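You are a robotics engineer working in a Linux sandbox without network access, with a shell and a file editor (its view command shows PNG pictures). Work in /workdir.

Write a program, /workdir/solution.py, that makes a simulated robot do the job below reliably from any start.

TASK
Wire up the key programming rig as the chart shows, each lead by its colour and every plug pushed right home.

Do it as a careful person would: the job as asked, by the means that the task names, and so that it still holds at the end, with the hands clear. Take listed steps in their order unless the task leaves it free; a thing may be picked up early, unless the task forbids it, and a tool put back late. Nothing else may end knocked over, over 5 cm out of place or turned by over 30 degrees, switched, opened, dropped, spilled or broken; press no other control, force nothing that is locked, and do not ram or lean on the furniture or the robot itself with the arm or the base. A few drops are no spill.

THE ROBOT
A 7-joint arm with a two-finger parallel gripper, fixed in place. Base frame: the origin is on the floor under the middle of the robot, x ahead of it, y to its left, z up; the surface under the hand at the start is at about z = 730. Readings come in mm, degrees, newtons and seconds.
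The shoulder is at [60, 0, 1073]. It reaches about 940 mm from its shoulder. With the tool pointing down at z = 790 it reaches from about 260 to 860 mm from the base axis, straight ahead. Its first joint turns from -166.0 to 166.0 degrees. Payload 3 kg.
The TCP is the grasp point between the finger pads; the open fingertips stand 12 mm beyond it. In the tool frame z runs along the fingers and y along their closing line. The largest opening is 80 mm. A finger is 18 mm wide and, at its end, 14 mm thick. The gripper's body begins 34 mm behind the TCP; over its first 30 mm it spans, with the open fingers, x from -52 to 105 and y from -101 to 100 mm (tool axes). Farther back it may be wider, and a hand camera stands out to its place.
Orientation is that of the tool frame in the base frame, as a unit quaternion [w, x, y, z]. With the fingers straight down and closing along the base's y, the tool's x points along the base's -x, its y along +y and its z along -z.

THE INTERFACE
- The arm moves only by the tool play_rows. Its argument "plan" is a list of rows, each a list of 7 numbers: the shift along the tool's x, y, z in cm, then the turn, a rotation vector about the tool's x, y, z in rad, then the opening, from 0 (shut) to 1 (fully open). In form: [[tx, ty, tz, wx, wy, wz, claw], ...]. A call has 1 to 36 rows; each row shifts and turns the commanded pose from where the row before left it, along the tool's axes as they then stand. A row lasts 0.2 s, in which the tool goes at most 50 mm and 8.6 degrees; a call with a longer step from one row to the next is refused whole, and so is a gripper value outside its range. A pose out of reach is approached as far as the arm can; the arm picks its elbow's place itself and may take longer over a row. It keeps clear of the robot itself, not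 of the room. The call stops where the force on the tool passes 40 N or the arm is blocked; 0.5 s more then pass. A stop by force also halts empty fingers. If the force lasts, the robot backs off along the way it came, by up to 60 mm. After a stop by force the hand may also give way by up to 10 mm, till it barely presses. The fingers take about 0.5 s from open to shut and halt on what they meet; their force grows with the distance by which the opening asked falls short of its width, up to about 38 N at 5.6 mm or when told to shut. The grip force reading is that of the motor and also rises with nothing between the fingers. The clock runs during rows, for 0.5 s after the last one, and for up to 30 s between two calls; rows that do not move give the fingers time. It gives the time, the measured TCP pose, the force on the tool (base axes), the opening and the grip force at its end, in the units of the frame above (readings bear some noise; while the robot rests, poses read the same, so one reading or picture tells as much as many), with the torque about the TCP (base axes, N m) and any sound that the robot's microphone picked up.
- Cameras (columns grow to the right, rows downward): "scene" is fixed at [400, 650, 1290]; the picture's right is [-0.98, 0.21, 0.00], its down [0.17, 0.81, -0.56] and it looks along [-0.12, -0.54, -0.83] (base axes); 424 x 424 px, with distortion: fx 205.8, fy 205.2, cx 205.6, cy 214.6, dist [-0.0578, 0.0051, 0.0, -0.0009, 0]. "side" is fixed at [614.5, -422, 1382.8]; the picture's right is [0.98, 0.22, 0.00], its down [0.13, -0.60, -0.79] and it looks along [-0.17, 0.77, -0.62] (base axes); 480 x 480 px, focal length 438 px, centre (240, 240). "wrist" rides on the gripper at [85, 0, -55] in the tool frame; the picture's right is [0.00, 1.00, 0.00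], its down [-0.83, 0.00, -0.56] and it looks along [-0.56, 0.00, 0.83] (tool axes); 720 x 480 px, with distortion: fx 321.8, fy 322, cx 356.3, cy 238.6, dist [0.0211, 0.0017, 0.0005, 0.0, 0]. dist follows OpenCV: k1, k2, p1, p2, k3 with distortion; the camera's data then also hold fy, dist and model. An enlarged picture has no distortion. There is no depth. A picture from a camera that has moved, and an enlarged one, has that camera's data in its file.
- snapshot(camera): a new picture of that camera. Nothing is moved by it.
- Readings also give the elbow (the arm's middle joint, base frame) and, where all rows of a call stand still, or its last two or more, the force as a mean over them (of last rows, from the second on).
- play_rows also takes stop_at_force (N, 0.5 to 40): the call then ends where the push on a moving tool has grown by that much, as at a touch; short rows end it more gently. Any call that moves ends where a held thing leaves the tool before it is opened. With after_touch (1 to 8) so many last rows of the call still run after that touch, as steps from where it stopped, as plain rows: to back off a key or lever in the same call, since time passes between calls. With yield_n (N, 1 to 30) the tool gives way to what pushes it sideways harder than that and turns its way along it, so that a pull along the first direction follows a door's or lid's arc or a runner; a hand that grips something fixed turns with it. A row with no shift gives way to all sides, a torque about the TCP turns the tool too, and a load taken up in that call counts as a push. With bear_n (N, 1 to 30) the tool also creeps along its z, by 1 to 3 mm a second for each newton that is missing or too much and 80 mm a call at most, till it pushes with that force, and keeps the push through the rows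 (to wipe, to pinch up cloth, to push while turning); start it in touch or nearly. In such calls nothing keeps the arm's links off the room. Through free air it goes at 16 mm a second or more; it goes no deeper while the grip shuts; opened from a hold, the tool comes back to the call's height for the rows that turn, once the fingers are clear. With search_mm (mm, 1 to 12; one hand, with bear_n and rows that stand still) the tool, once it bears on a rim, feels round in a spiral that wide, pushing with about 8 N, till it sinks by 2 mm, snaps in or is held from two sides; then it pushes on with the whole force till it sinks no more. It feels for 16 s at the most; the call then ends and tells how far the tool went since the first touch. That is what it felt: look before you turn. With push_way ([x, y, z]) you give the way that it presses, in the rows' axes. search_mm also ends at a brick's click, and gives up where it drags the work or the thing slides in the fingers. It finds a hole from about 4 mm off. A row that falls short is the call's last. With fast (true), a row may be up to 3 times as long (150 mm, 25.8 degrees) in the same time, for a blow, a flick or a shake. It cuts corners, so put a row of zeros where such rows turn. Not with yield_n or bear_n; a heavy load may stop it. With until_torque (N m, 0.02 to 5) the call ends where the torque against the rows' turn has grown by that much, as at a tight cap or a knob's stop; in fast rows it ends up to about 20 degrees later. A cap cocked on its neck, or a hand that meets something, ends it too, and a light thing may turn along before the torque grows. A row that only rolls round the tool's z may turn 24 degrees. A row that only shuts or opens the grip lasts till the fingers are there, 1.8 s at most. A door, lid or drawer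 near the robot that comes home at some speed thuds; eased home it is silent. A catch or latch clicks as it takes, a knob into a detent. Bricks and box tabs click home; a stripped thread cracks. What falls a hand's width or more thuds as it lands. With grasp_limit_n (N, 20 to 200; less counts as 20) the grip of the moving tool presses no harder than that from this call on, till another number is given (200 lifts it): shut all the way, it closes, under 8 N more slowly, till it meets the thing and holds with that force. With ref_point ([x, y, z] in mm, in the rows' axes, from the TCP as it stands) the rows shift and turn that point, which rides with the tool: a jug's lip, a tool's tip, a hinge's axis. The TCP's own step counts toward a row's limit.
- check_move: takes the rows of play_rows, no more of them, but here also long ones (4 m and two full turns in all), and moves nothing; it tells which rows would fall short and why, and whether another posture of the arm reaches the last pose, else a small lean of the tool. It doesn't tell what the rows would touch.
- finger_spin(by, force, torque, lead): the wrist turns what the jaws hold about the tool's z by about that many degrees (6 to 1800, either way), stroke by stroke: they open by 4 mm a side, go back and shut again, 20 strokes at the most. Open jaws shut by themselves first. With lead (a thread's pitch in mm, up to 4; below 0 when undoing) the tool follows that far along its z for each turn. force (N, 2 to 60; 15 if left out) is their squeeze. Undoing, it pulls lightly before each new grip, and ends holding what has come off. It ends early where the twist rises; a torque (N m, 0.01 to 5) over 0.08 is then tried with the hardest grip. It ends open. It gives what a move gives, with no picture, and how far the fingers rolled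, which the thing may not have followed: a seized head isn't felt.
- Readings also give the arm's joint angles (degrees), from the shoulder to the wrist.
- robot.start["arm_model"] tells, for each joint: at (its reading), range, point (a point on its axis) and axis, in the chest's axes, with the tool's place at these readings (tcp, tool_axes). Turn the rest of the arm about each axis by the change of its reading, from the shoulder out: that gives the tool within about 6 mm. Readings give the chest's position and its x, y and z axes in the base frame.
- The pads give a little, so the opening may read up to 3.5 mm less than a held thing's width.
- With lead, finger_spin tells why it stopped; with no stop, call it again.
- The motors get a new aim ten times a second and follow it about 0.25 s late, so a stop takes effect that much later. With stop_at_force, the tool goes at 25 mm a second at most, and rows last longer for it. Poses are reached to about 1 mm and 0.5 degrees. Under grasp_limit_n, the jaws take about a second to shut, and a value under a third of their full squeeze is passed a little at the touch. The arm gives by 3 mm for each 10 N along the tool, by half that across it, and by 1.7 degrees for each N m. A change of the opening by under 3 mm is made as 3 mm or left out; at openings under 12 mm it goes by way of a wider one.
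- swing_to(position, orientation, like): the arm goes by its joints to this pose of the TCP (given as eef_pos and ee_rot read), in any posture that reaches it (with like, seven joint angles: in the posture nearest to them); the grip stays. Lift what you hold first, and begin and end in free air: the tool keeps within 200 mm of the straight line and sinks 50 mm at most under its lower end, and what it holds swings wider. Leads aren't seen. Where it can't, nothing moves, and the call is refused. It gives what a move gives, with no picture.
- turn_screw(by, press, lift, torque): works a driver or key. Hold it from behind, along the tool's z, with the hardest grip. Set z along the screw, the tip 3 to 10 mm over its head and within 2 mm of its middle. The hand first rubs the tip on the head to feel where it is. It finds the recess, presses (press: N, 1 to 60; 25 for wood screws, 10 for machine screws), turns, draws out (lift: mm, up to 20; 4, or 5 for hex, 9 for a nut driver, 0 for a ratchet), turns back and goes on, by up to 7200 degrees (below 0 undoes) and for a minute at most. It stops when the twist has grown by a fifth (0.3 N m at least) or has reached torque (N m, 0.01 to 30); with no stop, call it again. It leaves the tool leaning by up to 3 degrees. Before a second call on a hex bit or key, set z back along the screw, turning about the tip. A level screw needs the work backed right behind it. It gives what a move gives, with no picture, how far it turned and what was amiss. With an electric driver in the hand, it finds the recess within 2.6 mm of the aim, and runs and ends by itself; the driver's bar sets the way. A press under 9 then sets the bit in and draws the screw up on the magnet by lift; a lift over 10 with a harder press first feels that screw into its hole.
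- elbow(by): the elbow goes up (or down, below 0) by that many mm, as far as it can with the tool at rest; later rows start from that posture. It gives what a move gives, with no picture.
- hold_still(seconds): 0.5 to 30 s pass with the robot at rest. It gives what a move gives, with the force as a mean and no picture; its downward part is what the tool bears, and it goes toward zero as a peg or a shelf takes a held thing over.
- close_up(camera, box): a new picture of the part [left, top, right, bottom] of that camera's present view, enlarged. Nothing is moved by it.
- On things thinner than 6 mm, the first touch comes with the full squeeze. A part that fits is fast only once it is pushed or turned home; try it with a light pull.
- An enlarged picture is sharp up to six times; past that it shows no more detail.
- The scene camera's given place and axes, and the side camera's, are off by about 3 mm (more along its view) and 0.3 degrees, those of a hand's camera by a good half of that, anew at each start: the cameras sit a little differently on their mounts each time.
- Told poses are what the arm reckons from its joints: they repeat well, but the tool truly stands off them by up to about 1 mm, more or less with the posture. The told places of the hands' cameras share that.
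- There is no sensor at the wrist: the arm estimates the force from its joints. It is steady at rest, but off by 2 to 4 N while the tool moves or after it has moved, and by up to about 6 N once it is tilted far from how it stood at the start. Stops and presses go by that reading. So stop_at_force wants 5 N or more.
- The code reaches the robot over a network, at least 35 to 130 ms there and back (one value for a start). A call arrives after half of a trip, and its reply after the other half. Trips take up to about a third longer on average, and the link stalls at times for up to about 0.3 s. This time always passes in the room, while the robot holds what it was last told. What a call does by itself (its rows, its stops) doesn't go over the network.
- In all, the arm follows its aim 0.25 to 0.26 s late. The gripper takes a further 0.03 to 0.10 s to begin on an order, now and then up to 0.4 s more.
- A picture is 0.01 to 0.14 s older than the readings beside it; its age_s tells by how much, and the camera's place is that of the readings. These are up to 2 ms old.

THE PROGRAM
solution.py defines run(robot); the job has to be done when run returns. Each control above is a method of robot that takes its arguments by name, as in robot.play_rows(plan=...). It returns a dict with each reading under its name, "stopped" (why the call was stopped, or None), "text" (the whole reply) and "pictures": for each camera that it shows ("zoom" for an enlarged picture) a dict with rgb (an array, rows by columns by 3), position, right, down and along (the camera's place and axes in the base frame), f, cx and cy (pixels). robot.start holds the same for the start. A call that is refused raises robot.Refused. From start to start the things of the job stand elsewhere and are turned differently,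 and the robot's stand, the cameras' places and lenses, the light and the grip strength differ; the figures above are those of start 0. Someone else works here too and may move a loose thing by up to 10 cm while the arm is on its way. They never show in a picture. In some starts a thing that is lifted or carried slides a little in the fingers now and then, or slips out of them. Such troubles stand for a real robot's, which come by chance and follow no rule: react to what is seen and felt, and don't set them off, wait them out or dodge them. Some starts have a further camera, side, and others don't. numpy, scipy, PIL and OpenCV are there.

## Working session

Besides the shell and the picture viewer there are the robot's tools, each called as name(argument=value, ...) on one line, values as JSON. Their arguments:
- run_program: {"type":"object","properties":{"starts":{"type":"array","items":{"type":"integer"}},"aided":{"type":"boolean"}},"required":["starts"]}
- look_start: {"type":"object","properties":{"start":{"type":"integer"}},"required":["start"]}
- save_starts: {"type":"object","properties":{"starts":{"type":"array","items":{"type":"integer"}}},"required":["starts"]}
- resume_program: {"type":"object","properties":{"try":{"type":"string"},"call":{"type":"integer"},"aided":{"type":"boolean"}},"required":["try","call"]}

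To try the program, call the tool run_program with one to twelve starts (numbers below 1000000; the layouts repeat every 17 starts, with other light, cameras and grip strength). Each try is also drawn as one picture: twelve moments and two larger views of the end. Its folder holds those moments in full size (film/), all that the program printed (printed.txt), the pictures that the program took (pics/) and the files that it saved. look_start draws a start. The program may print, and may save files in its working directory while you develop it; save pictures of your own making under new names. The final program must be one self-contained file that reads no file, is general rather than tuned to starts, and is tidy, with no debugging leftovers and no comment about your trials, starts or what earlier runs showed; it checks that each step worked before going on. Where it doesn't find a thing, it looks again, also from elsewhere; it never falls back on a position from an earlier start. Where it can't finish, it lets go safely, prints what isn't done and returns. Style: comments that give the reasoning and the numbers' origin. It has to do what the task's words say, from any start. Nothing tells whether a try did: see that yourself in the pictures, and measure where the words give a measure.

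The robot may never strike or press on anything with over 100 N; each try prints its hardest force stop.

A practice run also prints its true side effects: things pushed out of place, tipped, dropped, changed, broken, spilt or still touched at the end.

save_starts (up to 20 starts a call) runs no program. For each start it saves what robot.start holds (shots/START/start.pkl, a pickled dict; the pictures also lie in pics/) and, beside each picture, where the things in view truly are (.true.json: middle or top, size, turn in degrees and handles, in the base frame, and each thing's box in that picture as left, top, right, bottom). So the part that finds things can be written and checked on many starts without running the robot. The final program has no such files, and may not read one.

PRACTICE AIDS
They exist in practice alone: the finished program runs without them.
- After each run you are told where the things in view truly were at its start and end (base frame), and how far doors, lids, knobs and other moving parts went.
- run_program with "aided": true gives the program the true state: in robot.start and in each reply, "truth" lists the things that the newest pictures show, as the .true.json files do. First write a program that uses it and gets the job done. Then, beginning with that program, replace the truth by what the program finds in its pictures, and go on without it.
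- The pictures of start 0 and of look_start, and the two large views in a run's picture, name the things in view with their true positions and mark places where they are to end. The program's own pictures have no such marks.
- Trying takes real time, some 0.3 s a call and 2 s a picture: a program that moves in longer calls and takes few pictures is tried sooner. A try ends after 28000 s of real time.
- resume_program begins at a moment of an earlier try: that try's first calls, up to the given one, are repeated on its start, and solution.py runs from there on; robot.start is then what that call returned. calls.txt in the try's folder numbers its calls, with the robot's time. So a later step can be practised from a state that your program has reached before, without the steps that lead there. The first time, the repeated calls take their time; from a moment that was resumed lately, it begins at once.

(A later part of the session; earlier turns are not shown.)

```bash
cd /workdir && cat src/a_base.py src/d_plan.py
```

```text
from collections import Counter
from itertools import product

import cv2
import numpy as np
from scipy import ndimage
from scipy.optimize import least_squares
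from scipy.spatial import ConvexHull
from scipy.spatial.transform import Rotation

UP = np.array([0.0, 0.0, 1.0])
SHOULDER = np.array([60.0, 0.0, 1073.0])
# The table's rough height; the fit of the rig gives the exact one.
TABLE = 730


class Trouble(Exception):
    """A step did not work; the message says which."""


def spin(axis, degrees):
    return Rotation.from_euler(axis, degrees, degrees=True).as_matrix()


def heading(degrees):
    return spin("z", degrees)[:, 0]


def wrap(degrees):
    return (degrees + 180.0) % 360.0 - 180.0


def tool_axes(yaw, pitch=0.0):
    """Fingers down, the camera behind them looking along `yaw`; `pitch` swings the tips ahead."""
    return spin("z", yaw) @ spin("y", -pitch) @ np.diag([-1.0, 1.0, -1.0])


class View:
    """A picture with its camera. `o` is the camera's place, the rows of `M` are its axes."""

    def __init__(self, pic):
        self.rgb = pic["rgb"]
        self.o = np.array(pic["position"], float)
        left, _, right = np.linalg.svd(np.array([pic["right"], pic["down"], pic["along"]], float))
        self.M = left @ right
        self.K = np.array([[pic["f"], 0, pic["cx"]], [0, pic.get("fy", pic["f"]), pic["cy"]], [0, 0, 1.0]])
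        self.dist = np.array(pic.get("dist", np.zeros(5)), float)

    def pixel(self, points):
        """Where points show; those far outside the view get a pixel outside the picture."""
        c = (np.asarray(points, float) - self.o) @ self.M.T
        ahead = c[..., 2] > 0.4 * np.linalg.norm(c, axis=-1)
        depth = np.where(ahead, c[..., 2], 1e9)
        x, y = c[..., 0] / depth, c[..., 1] / depth
        r2 = x * x + y * y
        k1, k2, p1, p2, k3 = self.dist
        gain = 1 + r2 * (k1 + r2 * (k2 + r2 * k3))
        col = (x * gain + 2 * p1 * x * y + p2 * (r2 + 2 * x * x)) * self.K[0, 0] + self.K[0, 2]
        row = (y * gain + 2 * p2 * x * y + p1 * (r2 + 2 * y * y)) * self.K[1, 1] + self.K[1, 2]
        return np.where(ahead[..., None], np.stack([col, row], -1), -999.0)

    def rays(self, pixels):
        flat = cv2.undistortPoints(np.asarray(pixels, float).reshape(-1, 1, 2), self.K, self.dist).reshape(-1, 2)
        way = np.c_[flat, np.ones(len(flat))] @ self.M
        return way / np.linalg.norm(way, axis=1, keepdims=True)

    def shows(self, pixels, margin=0):
        rows, cols = self.rgb.shape[:2]
        return np.all((pixels >= margin) & (pixels <= np.array([cols, rows]) - 1 - margin), axis=-1)


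def sample(image, pixels):
    """Values of an image at an (a, b, 2) array of pixels; zero outside it."""
    pixels = np.asarray(pixels, np.float32)
    return cv2.remap(image, pixels[..., 0], pixels[..., 1], cv2.INTER_LINEAR)


def edge_lines(view, ends, inside):
    """Middle, half length vector and outward normal, in pixels, of straight edges (n, 2, 3)."""
    pixels = view.pixel(ends)
    middle, half = pixels.mean(1), (pixels[:, 1] - pixels[:, 0]) / 2
    normal = half[:, ::-1] * [1, -1] / (np.linalg.norm(half, axis=1, keepdims=True) + 1e-9)
    normal *= np.sign(np.sum((middle - view.pixel(inside)) * normal, 1, keepdims=True))
    return middle, half, normal


def edge_profiles(image, middle, half, normal, reach):
    """The picture across each edge, inside first, as the mean along it: (n, 2 reach + 1, channels)."""
    along = np.linspace(-1, 1, 12)[None, :, None, None]
    across = np.arange(-reach, reach + 1)[None, None, :, None]
    pixels = middle[:, None, None] + along * half[:, None, None] + across * normal[:, None, None]
    values = sample(image, pixels.reshape(-1, 2 * reach + 1, 2))
    return values.reshape(len(middle), 12, 2 * reach + 1, -1).mean(1)


def peak(response):
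    """Place of each row's maximum from the row's middle, to a fraction of a pixel, and its height."""
    rows = np.arange(len(response))
    top = np.clip(response.argmax(1), 1, response.shape[1] - 2)
    before, at, after = (response[rows, top + k] for k in (-1, 0, 1))
    shift = np.clip((after - before) / 2 / np.maximum(2 * at - before - after, 1e-6), -1, 1)
    return top + shift - (response.shape[1] - 1) / 2, at


def light_to_dark(profiles):
    return -ndimage.gaussian_filter1d(profiles.min(2), 1.2, axis=1, order=1, mode="nearest")


def fit_outline(views, outline, place, axes, reaches, spread, contrast=light_to_dark):
    """Moves a thing until its edges lie on those in the pictures: its place, axes and the edges' misses.

    outline(eye) gives the edges (n, 2, 3) that show from `eye` and a point inside each, in the
    thing's own frame. `spread` is how far it may be from the given pose (three times mm, three
    times degrees). The search narrows through `reaches` (mm). A miss is 1 mm at most.
    """
    def posed(x, points):
        return place + (x[:3] + Rotation.from_rotvec(x[3:], degrees=True).apply(points.reshape(-1, 3))
                        ).reshape(points.shape) @ axes.T

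    x = np.zeros(6)
    for reach in reaches:
        seen = []
        for view in views:
            eye = Rotation.from_rotvec(x[3:], degrees=True).inv().apply((view.o - place) @ axes - x[:3])
            ends, inside = outline(eye) if callable(outline) else outline[view]
            middle, half, normal = edge_lines(view, posed(x, ends), posed(x, inside))
            scale = view.K[0, 0] / ((posed(x, ends).mean((0, 1)) - view.o) @ view.M[2])
            profiles = edge_profiles(view.rgb.astype(np.float32), middle, half, normal, int(reach * scale) + 3)
            offset, height = peak(contrast(profiles))
            # An edge of under 1.5 grey levels a pixel is grain.
            seen.append((view, ends, inside, middle + offset[:, None] * normal, scale,
                         (height > 1.5) & view.shows(middle, 4)))
        clear = np.concatenate([entry[-1] for entry in seen])

        def misses(x):
            result = []
            for view, ends, inside, found, scale, _ in seen:
                middle, _, normal = edge_lines(view, posed(x, ends), posed(x, inside))
                result.append(np.sum((found - middle) * normal, 1) / scale)
            return np.concatenate(result)

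        def cost(x):
            miss = misses(x)[clear] / (reach / 6)
            return np.r_[np.sign(miss) * np.sqrt(np.log1p(miss ** 2)), x / spread]

        x = least_squares(cost, x, x_scale=np.minimum(spread, 1)).x
    turned = axes @ Rotation.from_rotvec(x[3:], degrees=True).as_matrix()
    return place + axes @ x[:3], turned, np.where(clear, np.minimum(np.abs(misses(x)), 1), 1)


def after_row(place, axes, row):
    return place + axes @ row[:3] * 10, axes @ Rotation.from_rotvec(row[3:6]).as_matrix()


def bearing(place):
    return np.degrees(np.arctan2(place[1] - SHOULDER[1], place[0] - SHOULDER[0]))


class Arm:
    """Moves given as (place, yaw, pitch) in the base frame, and the hand camera."""

    def __init__(self, robot):
        self.robot = robot
        self.state = robot.start
        self.claw = min(1.0, self.state["opening"] / 80)
        self.aim, self.aim_axes = self.place, self.axes
        self.mount_error = np.zeros(3)
        self.heard = ""
        self.lens = View(robot.start["pictures"]["wrist"])

    @property
    def place(self):
        return np.array(self.state["eef_pos"], float)

    @property
    def axes(self):
        w, x, y, z = self.state["ee_rot"]
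        return Rotation.from_quat([x, y, z, w]).as_matrix()

    @property
    def force(self):
        return np.array(self.state["force"], float)

    @property
    def pose(self):
        """The commanded pose."""
        yaw = np.degrees(np.arctan2(-self.aim_axes[0, 1], self.aim_axes[1, 1]))
        return self.aim, yaw, np.degrees(np.arcsin(-self.aim_axes[2, 0]))

    def rows(self, poses, step):
        """Rows from the commanded pose through `poses`, at most `step` mm and 8 degrees each.

        The hand turns the way that never points it back at the shoulder, where the last joint ends.
        The robot rounds what it is sent, so each row is rounded here and the next makes up for it.
        """
        marks = [np.r_[place, bearing(place) + wrap(yaw - bearing(place)), pitch]
                 for place, yaw, pitch in (self.pose, *poses)]
        place, axes, rows = self.aim, self.aim_axes, []
        for start, goal in zip(marks, marks[1:]):
            way = goal - start
            count = int(np.ceil(max(np.linalg.norm(way[:3]) / step, np.linalg.norm(way[3:]) / 7.5, 1)))
            for mark in np.linspace(start, goal, count + 1)[1:]:
                turn = Rotation.from_matrix(axes.T @ tool_axes(*mark[3:])).as_rotvec()
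                turn *= min(1, 0.145 / (np.linalg.norm(turn) + 1e-9))
                rows.append(np.r_[np.round((mark[:3] - place) @ axes / 10, 2), np.round(turn, 3), self.claw].tolist())
                place, axes = after_row(place, axes, rows[-1])
        return rows

    def play(self, rows, **options):
        """Runs rows and keeps track of the commanded pose. True if all of them were reached."""
        self.heard = ""
        for first in range(0, len(rows), 36):
            part = rows[first:first + 36]
            self.state = self.robot.play_rows(plan=part, **options)
            self.heard += " ".join(line for line in self.state["text"].splitlines() if line.startswith("heard"))
            if self.state["stopped"] or "out of reach" in self.state["text"]:
                self.aim, self.aim_axes = self.place, self.axes
                return False
            for row in part:
                self.aim, self.aim_axes = after_row(self.aim, self.aim_axes, row)
        return True

    def move(self, *poses, step=45, **options):
        return self.play(self.rows(poses, step), **options)

    def rise(self, by, **options):
        place, yaw, pitch = self.pose
        return self.move((place + by * UP, yaw, pitch), **options)

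    def fly(self, *poses, **options):
        """A move through free air. After a stop the commanded pose is only roughly known; here the readings correct it."""
        reached = self.move(*poses, **options)
        if np.linalg.norm(self.place - self.aim) > 2:
            log("  resync", self.place - self.aim)  # DEV
            self.aim = self.place
            reached = reached and self.move(poses[-1], **options)
        return reached

    def straighten(self):
        """Brings the elbow back over the line to the hand, since it drifts aside from move to move."""
        place, yaw, pitch = self.pose
        x, y, z, w = Rotation.from_matrix(tool_axes(yaw, pitch)).as_quat()
        way = bearing(place)
        try:
            self.state = self.robot.swing_to(position=np.round(place, 1).tolist(), orientation=[w, x, y, z],
                                             like=[way, 10, 0, 120, 0, 70, wrap(way - yaw)])
            self.aim, self.aim_axes = np.round(place, 1), tool_axes(yaw, pitch)
            if self.state["stopped"]:
                self.aim, self.aim_axes = self.place, self.axes
            rep(self, "swing")  # DEV
        except self.robot.Refused:
            log("swing refused")  # DEV
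            self.state = self.robot.elbow(by=200)

    def grip(self, opening, **options):
        self.claw = opening / 80
        self.play([[0, 0, 0, 0, 0, 0, self.claw]], **options)

    def look(self, at=None, zoom=1):
        """A hand-camera view, enlarged `zoom` times about the point `at`."""
        if zoom == 1:
            view = View(self.robot.snapshot(camera="wrist")["pictures"]["wrist"])
        else:
            size = np.array(self.lens.rgb.shape[1::-1])
            half = size / zoom / 2
            middle = np.clip(self.camera().pixel(at), half, size - half)
            box = [int(round(x)) for x in (*(middle - half), *(middle + half))]
            view = View(self.robot.close_up(camera="wrist", box=box)["pictures"]["zoom"])
        view.o = view.o + self.axes @ self.mount_error
        return view

    def camera(self):
        """The hand camera as it stands now, without taking a picture."""
        self.lens.o = self.place + self.axes @ (CAMERA_PLACE + self.mount_error)
        self.lens.M = CAMERA_AXES @ self.axes.T
        return self.lens


CAMERA_PLACE = np.array([85.0, 0.0, -55.0])
CAMERA_AXES = np.array([[0, 1, 0], [-0.8264, 0, -0.5631], [-0.5631, 0, 0.8264]])


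# A lead that is set aside has its plugs this far to either side of its place and this far from the rig.
ASIDE_HALF, ASIDE_OUT = 25, 95


def overlap(first, second, margin):
    return np.maximum(0, np.minimum(first[1], second[1]) - np.maximum(first[0], second[0]) + margin)


def plan(loose, zones, places, asides=2):
    """The cheapest way to wire the loose leads: (cost, steps), a step being (colour, place or None).

    `loose` gives the stretch along the rig that each loose lead lies on, `zones` the stretch
    between each lead's sockets. A wired lead hangs out over the table and would trap whatever
    lies under it, so leads in the way are first set aside at one of `places`. Costs are
    millimetres of overlap; setting a lead aside counts as 25, and more if it is far.
    """
    if not loose:
        return 0, []
    rests = {colour: {name: span for name, span in loose.items() if name != colour} for colour in loose}
    # A finger beside a plug needs 20 mm up to the next cord.
    trapped = {colour: sum(overlap(zones[colour], span, 20) for span in rests[colour].values()) for colour in loose}
    free = [colour for colour in loose if trapped[colour] == 0]
    options = []
    for colour in free[:1] or sorted(loose, key=trapped.get)[:2]:
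        cost, steps = plan(rests[colour], zones, places, asides)
        options.append((cost + trapped[colour], [(colour, None)] + steps))
    spans = np.array([places - ASIDE_HALF - BODY[1], places + ASIDE_HALF + BODY[1]])
    for colour in loose if asides and not free else []:
        taken = list(rests[colour].values()) + [zones[name] for name in zones if name not in loose]
        costs = 25 + 2 * sum(overlap(spans, span, 20) for span in taken) + np.abs(places - np.mean(loose[colour])) / 25
        # For each lead that this one is in the way of, the best place that clears it, with 10 mm to spare if there is room.
        for index in {np.argmin(costs + overlap(spans, zones[name], 20) + overlap(spans, zones[name], 30) / 5)
                      for name in rests[colour] if overlap(zones[name], loose[colour], 20) > 0}:
            if costs[index] < 120:
                cost, steps = plan({**loose, colour: spans[:, index]}, zones, places, asides - 1)
                options.append((cost + costs[index], [(colour, places[index])] + steps))
    return min(options, key=lambda option: option[0])


class Scene:
    """The loose plugs and the cords, put together from views along the rig."""

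    def __init__(self, grounds):
        self.rig, self.points, self.cell = grounds[0].rig, grounds[0].points, grounds[0].cell
        off = np.array([np.where(ground.seen, np.abs(Ground.U - self.rig.local(ground.view.o)[0]), 1e4) for ground in grounds])
        self.seen = off.min(0) < 1e4
        self.masks, self.plugs = {}, {}

        def joined(maps):
            return cv2.blur(np.take_along_axis(np.array(maps), off.argmin(0)[None], 0)[0], (3, 3))

        for colour in TIPS:
            self.masks[colour] = joined([ground.maps[colour] for ground in grounds]) > 0.45
            # A plug shows best in the view that is most nearly over it.
            ranked = sorted(((plug.score - distance[self.cell(plug.middle)] / 1500, plug)
                             for ground, distance in zip(grounds, off) for plug in ground.plugs(colour)),
                            key=lambda entry: -entry[0])
            self.plugs[colour] = []
            for _, plug in ranked:
                if not plug.among(self.plugs[colour]):
                    self.plugs[colour].append(plug)
        # From afar a black cord takes on the table's hue. It still is a far darker line than any shadow.
        others = ndimage.binary_dilation(np.any([self.masks[name] for name in TIPS if name != "black"], 0), iterations=3)
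        self.masks["black"] |= (joined([ground.dark_lines() for ground in grounds]) > 0.45) & ~others

    def lead(self, colour, plugs=()):
        """The cells that a lead covers: those that hang together with its plugs, or else the longest thin piece."""
        mask = self.masks[colour]
        pieces = ndimage.label(cv2.dilate(mask.astype(np.uint8), np.ones((9, 9))))[0] * mask
        thin = mask & ~ndimage.binary_dilation(thick(mask), iterations=4)
        own = [pieces[self.cell(plug.middle)] for plug in plugs] or [np.bincount(pieces[thin], minlength=1).argmax()]
        return np.isin(pieces, own) & mask

    def turning(self, plug):
        """By how many degrees a plug's cord bends counterclockwise, as far as it can be followed: 250 mm at most."""
        ridge = cv2.GaussianBlur(self.masks[plug.colour].astype(np.float32), (0, 0), 1.5)
        point, yaw, turns = plug.middle - 34 * heading(plug.yaw), plug.yaw + 180, np.arange(-40, 41, 5)
        for _ in range(50):
            # Looking 15 mm ahead bridges the gap where another cord crosses.
            ahead = point + np.multiply.outer(np.arange(3, 16, 3), [heading(yaw + turn) for turn in turns])
            score = ridge[self.cell(ahead)].mean(0) - np.abs(turns) / 300
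            if score.max() < 0.15:
                break
            yaw += turns[score.argmax()]
            point = point + 5 * heading(yaw)
        return yaw - plug.yaw - 180

    def span(self, colour, plugs):
        """The stretch along the rig that a lead covers, as far out as wired leads reach (180 mm)."""
        along = np.r_[Ground.U[self.lead(colour, plugs) & (Ground.D < 180)],
                      [self.rig.local(plug.middle)[0] for plug in plugs]]
        return along.min(), along.max()

    def free_spot(self, colour, start, last_place):
        """A place near `start` with room for a plug of this colour and for the fingers beside it."""
        distance = np.linalg.norm((self.points - start)[..., :2], axis=-1)
        things = np.any([mask for name, mask in self.masks.items() if name != colour], 0) | ~self.seen
        things |= thick(self.masks[colour]) & (distance > 20)
        cost = 60 * cv2.blur(things.astype(np.float32), (64, 70)) + distance / 60
        cost[(Ground.D < 115) | (Ground.D > TABLE_EDGE - 70) | (Ground.U < 0) | (Ground.U > last_place)] = np.inf
        best = np.unravel_index(cost.argmin(), cost.shape)
        return self.rig.point(Ground.U[best], Ground.D[best], BODY[2])
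```

```bash
cd /workdir && sed -n 1,420p src/e_job.py
```

```text
# What stands in the hand's way, as (u from, u to, d to, h to) in the rig's frame: its cases and their bolts.
FIXTURES = [(-35, 595, 0, 83)] + [(u - 12, u + 12, 24, 9) for u in (0, 112, 231, 351, 473, 565)]
# The fingertips pass 15 mm over the cases, and over any cord, with the TCP at this height.
TRAVEL = 110
# A lead is 350 mm from plug to plug: its far plug stays put within this distance, and hangs free from this height.
SLACK, HANG = 270, 390
# These leads have flat tips, which go in only with the plug lying flat.
FLAT = ("white", "blue")
# A lead is given up after this many steps with it went wrong.
PATIENCE = 12


class Held:
    """A plug that the hand holds: its middle in the tool frame, and the tool's pitch that holds it level."""

    def __init__(self, colour, offset, pitch, opening):
        self.colour, self.offset, self.pitch, self.opening = colour, offset, pitch, opening
        # The pads give by 1 mm: a plug reads 16.2 mm, or 14.2 mm when it lies on its side.
        self.on_side = opening < 15.2

    def pose(self, middle, yaw):
        return middle - tool_axes(yaw, self.pitch) @ self.offset, yaw, self.pitch


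class Job:
    def __init__(self, robot):
        self.robot, self.arm = robot, Arm(robot)
        self.rig = self.wiring = self.last_place = self.scene = self.held = None
        self.seated, self.faults = set(), []
        # Plugs at which a grasp failed, and how often each lead has given trouble.
        self.snags, self.troubles = [], dict.fromkeys(TIPS, 0)

    # Looking

    def travel(self, pose):
        """Goes to a pose with an empty hand, by a way that is high enough for cases and cords."""
        floor = self.rig.origin[2] + TRAVEL
        raised = [(np.r_[place[:2], floor], yaw, pitch) for place, yaw, pitch in (self.arm.pose, pose) if place[2] < floor - 1]
        return self.arm.fly(*raised, pose)

    def pitch_for(self, place, yaw, least=10):
        """The least pitch with which the arm reaches `place`, or 26 degrees, at which the camera meets the table.

        The wrist is 207 mm up the tool and 88 mm nearer the shoulder, and reaches 700 mm.
        """
        for pitch in range(least, 27):
            wrist = place - 207 * tool_axes(yaw, pitch)[:, 2] - 88 * heading(bearing(place))
            if np.linalg.norm(wrist - SHOULDER) < 690:
                break
        return pitch

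    def find_rig(self):
        """Finds the rig roughly from afar, then exactly from three views of its sockets."""
        arm = self.arm
        views = [View(pic) for pic in self.robot.start["pictures"].values()]
        # If the first pictures mislead, the hand camera looks round the robot from 300 mm over the table.
        for way in (None, 0, 45, 90, -45, -90):
            if way is not None:
                arm.fly((np.r_[SHOULDER[:2], TABLE + 300] + 450 * heading(way), way, 0))
                views.append(arm.look())
            rig = guess_rig(views)[0]
            arm.fly((rig.point(282, 170, 300), rig.yaw, 0))
            views.append(arm.look())
            rig, score = guess_rig(views[-1:])
            log("guess", rig.origin, rig.yaw, score)  # DEV
            if score < 0.2:
                continue
            arm.grip(80)
            fronts, calibrated = [], False
            for u in (100, 282, 465):
                arm.fly((rig.point(u, 120, 170), rig.yaw, 5))
                calibrated = calibrated or calibrate(arm)
                fronts.append(arm.look())
            self.rig = rig = fit_rig(fronts, rig)
            if rig:
                # The table goes on for 270 mm beyond the last socket, but the arm's reach may end sooner.
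                self.last_place = max(u for u in range(400, 720, 5)
                                      if u == 400 or self.pitch_for(rig.point(u, ASIDE_OUT, 18), rig.yaw) <= 22)
                log("rig", rig.origin, rig.yaw, calibrated, arm.mount_error, "last", self.last_place)  # DEV
                return
            arm.rise(130)
        raise Trouble("the rig was not found")

    def find_wiring(self):
        """Reads the chart, which leans behind the rig with lines 7.5 mm wide."""
        for (pitch, zoom), u in product(((35, 1.5), (40, 1.2)), (282, 200, 364)):
            chart = self.rig.point(u, -200, 80)
            # At this pitch the chart shows clear of the fingers.
            self.travel((self.rig.point(u, 90, 260), self.rig.yaw, pitch))
            view = self.arm.look(chart, zoom)
            dump("chart", view, self.arm, rig=vars(self.rig))  # DEV
            self.wiring = read_chart(view, self.rig, 7.5 * view.K[0, 0] / np.linalg.norm(chart - view.o))
            if self.wiring:
                return
        raise Trouble("the chart could not be read")

    def look_down(self, point, yaw, height, zoom=1):
        """The table as seen from straight over `point`, with the TCP at `height`.

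        At a pitch of -20 degrees the camera is 61 mm behind the TCP and the fingers are out of the way.
        """
        place = np.r_[point[:2], self.rig.origin[2] + height] + 61 * heading(yaw)
        pitch = self.pitch_for(place, yaw, -20)
        self.travel((place - 61 * (pitch + 20) / 30 * heading(yaw), yaw, pitch))
        ground = Ground(self.arm.look(point, zoom), self.rig)
        dump("near" if zoom > 1 else "over", ground.view, self.arm, rig=vars(self.rig))  # DEV
        return ground

    def survey(self, places=(60, 300, 540)):
        self.arm.claw = 0.5
        places = sorted(places, reverse=bool(self.rig.local(self.arm.aim)[0] > 300))
        self.scene = Scene([self.look_down(self.rig.point(u, 180, 0), self.rig.yaw, 250) for u in places])
        self.arm.straighten()

    def open_sockets(self, colour):
        return [socket for socket in self.wiring[colour] if socket not in self.seated]

    def loose_plugs(self, colour):
        """The plugs of a lead that lie on the table. A seated one shows as if it lay right at the rig."""
        plugs = [plug for plug in self.scene.plugs[colour] if self.rig.local(plug.middle)[1] > 25 or all(
            abs(self.rig.local(plug.middle)[0] - SOCKETS[k]) > 45 for k in self.seated & set(self.wiring[colour]))]
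        return plugs[:len(self.open_sockets(colour))]

    # Picking

    def headroom(self, place, yaw, pitch, opening):
        """The least gap between the hand and the rig with its seated plugs."""
        body = [[x, y, -34] for x in (-32, -16, 0, 16, 32) for y in range(-102, 103, 12)]
        camera = [[x, y, -34] for x in (60, 75, 89) for y in (-20, 0, 20)]
        tips = [[x, s * (opening / 2 + y), 12] for x in (-9, 9) for y in (0, 7, 14) for s in (-1, 1)]
        u, d, h = self.rig.local(place + np.array(body + camera + tips) @ tool_axes(yaw, pitch).T).T
        boxes = FIXTURES + [(SOCKETS[k] - 9, SOCKETS[k] + 9, 46, 50) for k in self.seated]
        return min(np.max([left - u, u - right, d - out, h - top], 0).min() for left, right, out, top in boxes)

    def judge(self, ground, room, point, yaw, pitch, opening, lowest):
        """What speaks against setting the fingers down about `point`: (cost, pose, opening).

        The fingertips go to `lowest` over the table; for a plug, 2 mm higher where a cord lies under them.
        """
        feet = np.array([[x, s * (opening / 2 + y), 0] for x in range(-9, 10, 2) for y in range(0, 17, 2) for s in (-1, 1)])
        under = ground.cell(point + feet @ spin("z", yaw).T)
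        cords, lean = ground.busy[under].mean(), np.radians(pitch)
        height = lowest + 2 * (cords > 0.03 and lowest > 2) + 12 * np.cos(lean) + 9 * np.sin(lean)
        pose = np.r_[point[:2], self.rig.origin[2] + height] - 8 * np.sin(lean) * heading(yaw), yaw, pitch
        cost = 20 * cords + 5 * max(0, 2.5 - room[under].min()) + 5 * max(0, 4 - self.headroom(*pose, opening))
        # The last joint turns the hand up to 160 degrees from the way the arm points.
        return cost + 3 * max(0, abs(wrap(yaw - bearing(point))) - 145), pose, opening

    def best_grasp(self, ground, plug, pitch):
        """The best grasp of a plug. The pads turn and centre it, so the hand need not be quite in line."""
        room, options = ground.room(plug), []
        for twist, slide, (play, aside) in product((0, -10, 10, -20, 20, -30, 30), (0, -3, 3, -6),
                                                   ((10, 0), (6, 0), (7, -2), (7, 2))):
            opening = 2 * BODY[1] / np.cos(np.radians(twist)) + 18 * np.tan(np.radians(abs(twist))) + play
            point = plug.middle + spin("z", plug.yaw) @ [slide - 2.5, aside, 0]
            cost, *grasp = self.judge(ground, room, point, plug.yaw + twist, pitch, opening, 3.5)
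            options.append((cost + abs(twist) / 10 + abs(slide) / 3 + (play < 10) + abs(aside) / 2, *grasp))
        return min(options, key=lambda option: option[0])

    def take(self, pose, opening):
        """Sets the open fingers down gently and shuts them. False if they are stopped on the way."""
        arm = self.arm
        place, yaw, pitch = pose
        arm.claw = round(opening / 80, 2)
        clear = self.headroom(place + 45 * UP, yaw, pitch, opening) > 8
        if not arm.fly(*[(place + h * UP, yaw, pitch) for h in (95, 90, 45)[:2 + clear]], step=30):
            rep(arm, "short")  # DEV
            return False
        if not arm.move(pose, step=5, stop_at_force=10):
            rep(arm, "blocked")  # DEV
            if np.linalg.norm(arm.place - place) > 3:
                return False
            arm.rise(0.7)
        rep(arm, "down")  # DEV
        arm.grip(0)
        return True

    def pick(self, plug, pitch):
        """Takes a plug from the table by its sides, after a close look at how it lies now."""
        arm, colour = self.arm, plug.colour
        arm.claw = 0.5
        yaw = bearing(plug.middle) + np.clip(wrap(plug.yaw - bearing(plug.middle)), -130, 130)
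        ground = self.look_down(plug.middle, yaw, TRAVEL, 2)
        near = plug.near(ground.plugs(colour), 20)
        if not near:
            raise Trouble(f"the {colour} plug is no longer where it was")
        plug = near[0]
        cost, pose, opening = self.best_grasp(ground, plug, max(pitch, self.pitch_for(plug.middle + 10 * UP, plug.yaw)))
        log("pick", colour, self.rig.local(plug.middle), wrap(plug.yaw - self.rig.yaw), plug.score, "cost", cost, "twist", pose[1] - plug.yaw, "open", opening, "pitch", pose[2])  # DEV
        if cost > 14 or plug.near(self.snags, 6):
            self.tug(colour, plug)
            raise Trouble(f"the {colour} plug had to be pulled into the open")
        # A cord that is caught beside the plug adds 3 mm to the opening.
        if not (self.take(pose, opening) and 13 < arm.state["opening"] < 17.8):
            self.snags.append(plug)
            rep(arm, "snag")  # DEV
            raise Trouble(f"the fingers did not get hold of the {colour} plug")
        offset = (plug.middle - arm.place) @ arm.axes * [1, 0, 1]
        view = arm.look(arm.place + arm.axes @ offset, 4)
        dump("h0", view, arm, held=dict(offset=offset, pitch=pose[2], colour=colour), table=ground.table, rig=vars(self.rig))  # DEV
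        shares = colour_shares(view, ground.table, plug.middle, spin("z", pose[1]))
        # Glare looks white and shade looks black, so only a wrong hue counts against the plug.
        if shares[colour] < 0.2 or any(shares[name] > 0.6 for name in set(TIPS) - {colour, "white", "black"}):
            raise Trouble(f"what the fingers found is not the {colour} plug")
        self.held = Held(colour, offset, pose[2], arm.state["opening"])
        if self.held.on_side and colour in FLAT:
            raise Trouble(f"the {colour} plug lies on its side")
        # A tip that lies under a wired cord would hook it on the way up, so it is drawn out first.
        u, d, _ = self.rig.local(plug.middle + (BODY[0] + TIPS[colour]) * heading(plug.yaw))
        if d < 165 and any(SOCKETS[left] - 10 < u < SOCKETS[right] + 10 and {left, right} <= self.seated
                           for name, (left, right) in self.wiring.items()):
            place, yaw, pitch = arm.pose
            log("  back out")  # DEV
            self.haul((place + 2 * UP - (TIPS[colour] + 8) * heading(yaw), yaw, pitch), step=8)

    def turn_over(self, rise, turn):
        """Makes a plug that lies on its side fall flat.

        Cords keep a bend, and the plug lies so that the bend behind it is level. So the plug is raised
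        over the lead's other end until the cord bends sharply down, and then laid down again.
        """
        arm, rig, held = self.arm, self.rig, self.held
        spot = self.scene.free_spot(held.colour, arm.place, self.last_place)
        other = SOCKETS[[k for k in self.wiring[held.colour] if k in self.seated][0]]
        place, yaw, pitch = arm.pose
        self.haul((place + 55 * UP, yaw, pitch), held.pose(rig.point(other, 60, 200), rig.yaw), step=15)
        self.haul(held.pose(rig.point(other, 15, SOCKET_HEIGHT + rise), rig.yaw), step=5, stop_at_force=8)
        rep(arm, "top")  # DEV
        dump("scene", View(self.robot.close_up(camera="scene", box=[110, 90, 330, 310])["pictures"]["zoom"]), arm)  # DEV
        self.lay_down(spot, rig.yaw + turn)

    def tug(self, colour, plug):
        """Pulls a lead by its cord, to bring a plug that is hemmed in, or not in sight (None), into the open."""
        arm, rig = self.arm, self.rig
        if plug is None:
            cord = self.scene.points[self.scene.lead(colour) & (Ground.D > 60)]
            if len(cord) < 50:
                raise Trouble(f"the {colour} lead is not in sight")
            target = cord[np.linalg.norm(cord - cord.mean(0), axis=1).argmin()]
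        else:
            target = plug.middle - 32 * heading(plug.yaw)
        ground = self.look_down(target, rig.yaw, TRAVEL + 30, 1.5)
        room, options = ground.room(), []
        for point, way in zip(*ground.cords(colour)):
            yaw = bearing(point) + wrap(2 * (way - bearing(point))) / 2
            cost, *grasp = self.judge(ground, room, point, yaw, self.pitch_for(point + 10 * UP, yaw, 4), 18, 0.5)
            cost += np.linalg.norm((point - target)[:2]) / 12 + 6 * len(Plug(colour, point, yaw, 0).near(self.snags, 10))
            options.append((cost, point, *grasp))
        cost, point, pose, opening = min(options, key=lambda option: option[0], default=(np.inf, None, None, None))
        if cost > 25:
            raise Trouble(f"there is no room for the fingers at the {colour} lead")
        log("tug", colour, rig.local(point), wrap(pose[1] - rig.yaw), "cost", cost, "from target", np.linalg.norm((point - target)[:2]))  # DEV
        if not (self.take(pose, opening) and 1.5 < arm.state["opening"] < 11):
            self.snags.append(Plug(colour, point, pose[1], 0))
            rep(arm, "snag")  # DEV
            raise Trouble(f"the fingers did not get hold of the {colour} cord")
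        rep(arm, "cord")  # DEV
        # The cord is stiff enough for the plug to follow the hand, also as it turns toward the rig.
        start = point if plug is None else plug.middle
        self.held = Held(colour, (start - arm.place) @ arm.axes, pose[2], arm.state["opening"])
        turn = 0 if plug is None else np.clip(wrap(rig.yaw - plug.yaw), -55, 55)
        self.lay_down(self.scene.free_spot(colour, start, self.last_place), pose[1] + turn)

    # Carrying

    def holds(self):
        return abs(self.arm.state["opening"] - self.held.opening) < 2.5 and self.arm.state["opening"] > 1

    def haul(self, *poses, step=30, **options):
        reached = self.arm.fly(*poses, step=step, **options)
        if not self.holds():
            rep(self.arm, "slip")  # DEV
            raise Trouble(f"the {self.held.colour} lead slipped out of the fingers")
        if not reached:
            rep(self.arm, "haul")  # DEV
            raise Trouble(f"the way with the {self.held.colour} lead is blocked")

    def carry(self, goal, other=None, landing=None):
        """Brings the held plug's middle to 85 mm over the table at `goal`, pointing at the rig.

        With a `landing` the whole lead is lifted, and its other plug, which lies at `other`, is
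        let down at that place along the rig. It hangs 65 mm behind the hand.
        """
        rig = self.rig
        place, yaw, pitch = self.arm.pose
        u, d, _ = rig.local(place)
        goal_u, goal_d, _ = rig.local(goal)
        end = self.held.pose(rig.point(goal_u, goal_d, 85), rig.yaw)
        if landing is None:
            self.haul((place + 25 * UP, yaw, pitch), (rig.point(u, max(d, 70), 95), yaw, pitch), end)
            return

        def aloft(u, d, h):
            return rig.point(u, d, h), rig.yaw, self.pitch_for(rig.point(u, d, h), rig.yaw)

        other_u, other_d, _ = rig.local(other)
        # A lead that is caught on another must not be torn: the lift ends at a pull of 12 N.
        self.haul((place + 25 * UP, yaw, pitch), aloft((u + other_u) / 2, max(d, 110), 200),
                  aloft(np.clip(other_u, 0, self.last_place - 40), np.clip(other_d, 110, 160), HANG), stop_at_force=12)
        self.haul(aloft(landing, 70, HANG), step=25)
        self.robot.hold_still(seconds=2)
        truth(self, "over")  # DEV
        self.haul(aloft(landing, 70, 320), aloft((landing + goal_u) / 2, 150, 200), end, step=15)

    def let_go(self):
        """Opens just enough to pass a neighbouring plug, and lifts the hand off."""
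        self.held = None
        self.arm.grip(max(18, self.arm.state["opening"] + 10))
        self.arm.rise(max(0, TRAVEL - self.rig.local(self.arm.aim)[2]), step=20)

    def lay_down(self, spot, yaw):
        """Lays the held plug on the table at `spot`, with the hand turned to `yaw`."""
        place, old_yaw, pitch = self.arm.pose
        goal = self.held.pose(spot + 1.5 * UP, yaw)
        if np.linalg.norm((goal[0] - place)[:2]) > 5:
            # On the way the hand's body, 34 mm up the fingers, passes over the cases and the wired cords.
            height = self.rig.origin[2] + 65
            self.haul((np.r_[place[:2], max(place[2], height)], old_yaw, pitch), (np.r_[goal[0][:2], height], *goal[1:]), step=15)
        self.arm.move((goal[0] + 15 * UP, *goal[1:]), step=15)
        self.arm.move(goal, step=4, stop_at_force=8)
        self.let_go()

    def get_clear(self):
        """Ends a step that went wrong: lays down what is still held, where there is room, and lifts the hand."""
        try:
            if self.held and self.holds():
                self.lay_down(self.scene.free_spot(self.held.colour, self.arm.place, self.last_place), self.rig.yaw)
        except (Trouble, self.robot.Refused) as trouble:
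            print(trouble)
        self.let_go()

    # Plugging in

    def measure_hold(self, stations):
        """Looks how the plug sits in the fingers, since it may have slid, with its middle at each station."""
        arm, held, views = self.arm, self.held, []
        for station in stations:
            self.haul(held.pose(station, self.rig.yaw), step=15)
            view = arm.look(arm.place + arm.axes @ held.offset, 4)
            dump("hand", view, arm, held=dict(vars(held)), rig=vars(self.rig))  # DEV
            view.o, view.M = CAMERA_PLACE + arm.mount_error, views[0].M if views else view.M @ arm.axes
            views.append(view)
        body = BODY[[0, 2, 1]] if held.on_side else BODY
        offset, axes, share = fit_held(views, held.offset, tool_axes(0, held.pitch).T, body)
        pitch = np.degrees(np.arctan2(axes[2, 0], -axes[0, 0]))
        log("held", held.offset, held.pitch, "->", offset, pitch, "share", share)  # DEV
        if share < 0.4:
            raise Trouble(f"the {held.colour} plug does not sit properly in the fingers")
        held.offset, held.pitch = offset, pitch

    def press(self, pose, depth, length):
        """Pushes the held plug along `pose(ahead)` until it bears firmly. True if it snapped home on the way."""
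        arm = self.arm
        rest, ahead, snapped = arm.force, depth() + 9, False
        for _ in range(25):
            moved = arm.move(pose(ahead), step=2)
            snapped = snapped or "snap" in arm.heard
            force = (rest - arm.force) @ self.rig.into
            log("  push", ahead, "depth", depth(), "F", force, "side", self.rig.local(arm.force - rest + self.rig.origin)[[0, 2]], arm.heard, arm.state["stopped"])  # DEV
            # Plugs take up to 25 N. One that bears 15 N before it has gone in by 4 mm has missed the hole.
            if not (moved and self.holds()) or force > (22 if snapped else 32) or (force > 15 and depth() < 4) or depth() > length + 12:
                break
            # The arm is a spring of up to 3.6 N a millimetre, so this step can't take the force much over 30 N.
            ahead += np.clip((30 - force) / 3.6, 1.5, 7)
        arm.move(pose(depth() + 0.5), step=4)
        return snapped

    def push(self, hole, aside):
        """One try at the socket, aimed `aside` (along, up) from its middle. True if the plug snapped home."""
        arm, rig, held = self.arm, self.rig, self.held
        length = TIPS[held.colour]
        target = hole + aside[0] * rig.along + aside[1] * UP
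        tip = held.offset + (length + BODY[0]) * tool_axes(0, held.pitch)[0]
        error = np.zeros(3)

        def pose(depth):
            return held.pose(target - error + (depth - length - BODY[0]) * rig.into, rig.yaw)

        def depth():
            return (arm.place + arm.axes @ tip - target) @ rig.into

        self.haul(pose(-14), step=12)
        # The joints' friction leaves the hand up to 1.5 mm off its aim; take that out on the way in.
        for gap in (-8, -3):
            arm.move(pose(gap), step=3)
            miss = arm.place + arm.axes @ tip - target
            error += 0.7 * (miss - (miss @ rig.into) * rig.into)
        snapped = self.holds() and self.press(pose, depth, length)
        if not snapped:
            self.haul(pose(-14), step=4)
        return snapped

    def plug_in(self, socket):
        arm, rig = self.arm, self.rig
        for tries in (((0, 0),), ((0, 0), (0, 1.5), (0, -1.5), (1.5, 0), (-1.5, 0))):
            self.measure_hold([rig.point(SOCKETS[socket], 72, h) for h in (85, SOCKET_HEIGHT)])
            hole = rig.point(SOCKETS[socket], 0, SOCKET_HEIGHT)
            home = self.held.pose(hole - HOME * rig.into, rig.yaw)
            if self.headroom(*home, 17) < 2 or self.held.pitch > 32:
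                raise Trouble(f"the {self.held.colour} plug sits too far askew in the fingers")
            view = arm.look(hole, 5)
            dump("socket", view, arm, socket=socket, rig=vars(rig))  # DEV
            seen = fit_socket(view, rig, socket)
            log("socket", socket, None if seen is None else rig.local(seen) - rig.local(hole))  # DEV
            hole = (hole if seen is None else seen) - 0.4 * UP
            if any(self.push(hole, aside) for aside in tries):
                self.seated.add(socket)
                self.let_go()
                return
        raise Trouble(f"the {self.held.colour} plug does not go into socket {socket + 1}")

    # The leads

    def bring(self, plug, socket, place, other=None, landing=None):
        """Puts a plug into `socket`, or with none lays it down at `place` along the rig."""
        rig = self.rig
        goal = rig.point(place, ASIDE_OUT, BODY[2]) if socket is None else rig.point(place, 15, SOCKET_HEIGHT)
        self.pick(plug, self.pitch_for(goal + 10 * UP, rig.yaw))
```

```bash
cd /workdir && sed -n 420,580p src/e_job.py
```

```text
        self.pick(plug, self.pitch_for(goal + 10 * UP, rig.yaw))
        self.carry(goal if socket is None else goal - 57 * rig.into, other, landing)
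        if socket is None:
            self.lay_down(goal, rig.yaw)
        else:
            self.plug_in(socket)

    def choose_ends(self, colour, plugs, goals):
        """Which of a lead's plugs goes first (0 is the left one), and where to let the other down.

        The cord drags the other plug until it is about 100 mm to the side of the first. If that
        way is long or leads through other leads, the lead is lifted instead; else the place is None.
        """
        along = [self.rig.local(plug.middle)[0] for plug in plugs]
        things = [self.scene.span(name, self.loose_plugs(name)) for name in TIPS if name != colour and self.loose_plugs(name)]
        things += [(SOCKETS[k] - 8, SOCKETS[k] + 8) for k in self.seated] + [(-200, -50), (self.last_place + 30, 900)]
        first = int(np.mean(goals) > np.mean(along))
        start = along[1 - first]
        end = np.clip(start, goals[first] - 100, goals[first] + 100)
        short = np.linalg.norm(plugs[1 - first].middle - self.rig.point(goals[first], 72, BODY[2])) < SLACK
        if short and (abs(end - start) < 30 or not any(overlap(sorted((start, end)), span, 10) for span in things)):
            return first, None
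        # A plug that is let down lies at least 62 mm from the first, with its tip turned away from it.
        options = []
        for (first, side), offset in product(((0, 1), (1, -1)), (62, 75, 90, 105, 120)):
            landing = goals[first] + side * offset
            stretch = sorted((landing - side * 30, landing + side * (22 + 0.8 * TIPS[colour])))
            options.append((sum(overlap(stretch, span, 8) for span in things) + offset / 20, first, landing))
        return min(options)[1:]

    def move_lead(self, colour, place):
        """Wires a loose lead, or sets it aside at `place`."""
        rig = self.rig
        plugs = sorted(self.loose_plugs(colour), key=lambda plug: rig.local(plug.middle)[0])
        # The cord bends counterclockwise from the left plug. If it doesn't, the plugs lie crossed and would make a loop.
        if self.scene.turning(plugs[0]) < -120 and self.scene.turning(plugs[1]) > 120:
            plugs.reverse()
        sockets = self.wiring[colour] if place is None else (None, None)
        goals = SOCKETS[list(sockets)] if place is None else np.array([place - ASIDE_HALF, place + ASIDE_HALF])
        first, landing = self.choose_ends(colour, plugs, goals)
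        log("ends", colour, "first", first, "goal", goals[first], "landing", landing)  # DEV
        second = 1 - first
        self.bring(plugs[first], sockets[first], goals[first], plugs[second].middle, landing)
        self.survey([np.clip(goals[first] + (80 if second else -80), 60, 540)])
        laid = rig.point(goals[first], ASIDE_OUT, BODY[2])
        rest = [plug for plug in self.loose_plugs(colour) if place is None or np.linalg.norm(plug.middle - laid) > 15]
        if rest:
            self.bring(max(rest, key=lambda plug: np.linalg.norm(plug.middle - laid)), sockets[second], goals[second])

    def next_step(self, colours):
        """What to do next, from a fresh look at the table: (colour, place to set it aside or None)."""
        self.survey()
        plugs = {colour: self.loose_plugs(colour) for colour in colours}
        # A lead that is half wired or has a plug missing comes first, unless it keeps giving trouble.
        odd = [colour for colour in colours if len(plugs[colour]) < 2]
        loose = {colour: self.scene.span(colour, plugs[colour]) for colour in colours if colour not in odd}
        if odd and (not loose or min(self.troubles[colour] for colour in odd) < 4):
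            return min(odd, key=self.troubles.get), None
        zones = {colour: SOCKETS[list(pair)] for colour, pair in self.wiring.items()}
        cost, steps = plan(loose, zones, np.arange(10.0, self.last_place - ASIDE_HALF, 5))
        log("plan", loose, cost, steps)  # DEV
        return steps[0]

    def do_step(self, colour, place):
        plugs, sockets = self.loose_plugs(colour), self.open_sockets(colour)
        if len(plugs) < len(sockets):
            self.survey((0, 180, 400, 580))
            if len(self.loose_plugs(colour)) < len(sockets):
                self.tug(colour, None)
                raise Trouble(f"a {colour} plug was not in sight")
        elif len(sockets) == 1:
            self.bring(plugs[0], sockets[0], SOCKETS[sockets[0]])
        else:
            self.move_lead(colour, place)

    def inspect(self):
        """Looks at every seated plug, since a cord may have pulled on it. Returns those that stand out."""
        rig, faults = self.rig, []
        self.arm.claw = 1.0
        for group in np.array_split(np.arange(len(SOCKETS)), 6):
            u = SOCKETS[group].mean()
            self.travel((rig.point(u, 30, 150), rig.yaw, self.pitch_for(rig.point(u, 30, 150), rig.yaw, -5)))
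            view = self.arm.look(rig.point(u, 25, SOCKET_HEIGHT), 2.5)
            dump("end", view, self.arm, rig=vars(rig), group=group)  # DEV
            for colour, socket in product(self.wiring, group):
                if socket in self.seated & set(self.wiring[colour]):
                    out = fit_seated(view, rig, socket, colour)
                    if out is None or out > 1.8:
                        faults.append((colour, socket, out))
        return faults

    def press_again(self, colour, socket, out):
        """Grips a plug that stands `out` in its socket (None: doubtful) and pushes it home."""
        arm, rig = self.arm, self.rig
        middle = rig.point(SOCKETS[socket], HOME + (out or 0), SOCKET_HEIGHT)
        pitch = self.pitch_for(middle + 10 * UP, rig.yaw)
        held = Held(colour, np.array([-3.0, 0, 9.5]), pitch, 16.2)
        self.travel(held.pose(middle + 95 * UP, rig.yaw))
        if not self.take(held.pose(middle, rig.yaw), 27):
            raise Trouble(f"the fingers did not get to the {colour} plug in socket {socket + 1}")
        if arm.state["opening"] < 13:
            self.seated.remove(socket)
            raise Trouble(f"the {colour} plug has come out of socket {socket + 1}")
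        held.opening, self.held, start = arm.state["opening"], held, arm.place
        length = TIPS[colour]
        self.press(lambda depth: (start + (depth - length) * rig.into, rig.yaw, pitch),
                   lambda: length + (arm.place - start) @ rig.into, length)
        self.let_go()

    def work(self):
        """Does step after step, each from a fresh look, until all is wired or the rest keeps failing."""
        self.find_rig()
        self.find_wiring()
        assert self.wiring == {'white': (0, 1), 'black': (2, 4), 'blue': (3, 6), 'red': (5, 7), 'green': (8, 9), 'yellow': (10, 11)}, self.wiring  # DEV
        for _ in range(60):
            assert sum(self.troubles.values()) < 14  # DEV
            colours = [colour for colour in self.wiring if self.open_sockets(colour) and self.troubles[colour] < PATIENCE]
            self.faults = [] if colours else self.inspect()
            steps = [self.next_step(colours)] if colours else [fault for fault in self.faults if self.troubles[fault[0]] < PATIENCE]
            if not steps:
                return
            save(self)  # DEV
            try:
                if colours:
                    self.do_step(*steps[0])
                else:
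                    self.troubles[steps[0][0]] += PATIENCE / 4
                    self.press_again(*steps[0])
            except (Trouble, self.robot.Refused) as trouble:
                print(trouble)
                log("TROUBLE", trouble)  # DEV
                self.troubles[steps[0][0]] += 1
                self.get_clear()

    def finish(self):
        """Says what is not done, and takes the empty hand away from the rig."""
        for colour in self.wiring or ():
            for socket in self.open_sockets(colour):
                print(f"not done: socket {socket + 1} from the left lacks its {colour} plug")
        for colour, socket, _ in self.faults:
            print(f"not done: the {colour} plug in socket {socket + 1} from the left does not look right home")
        if self.held:
            self.get_clear()
        if self.rig:
            self.travel((self.rig.point(300, 150, 250), self.rig.yaw, 0))
        log("END", sorted(self.seated), self.troubles, self.faults)  # DEV


def run(robot):
    job = Job(robot)
    try:
        job.work()
    except (Trouble, robot.Refused) as trouble:
        print(f"not done: {trouble}")
    finally:
        job.finish()
```

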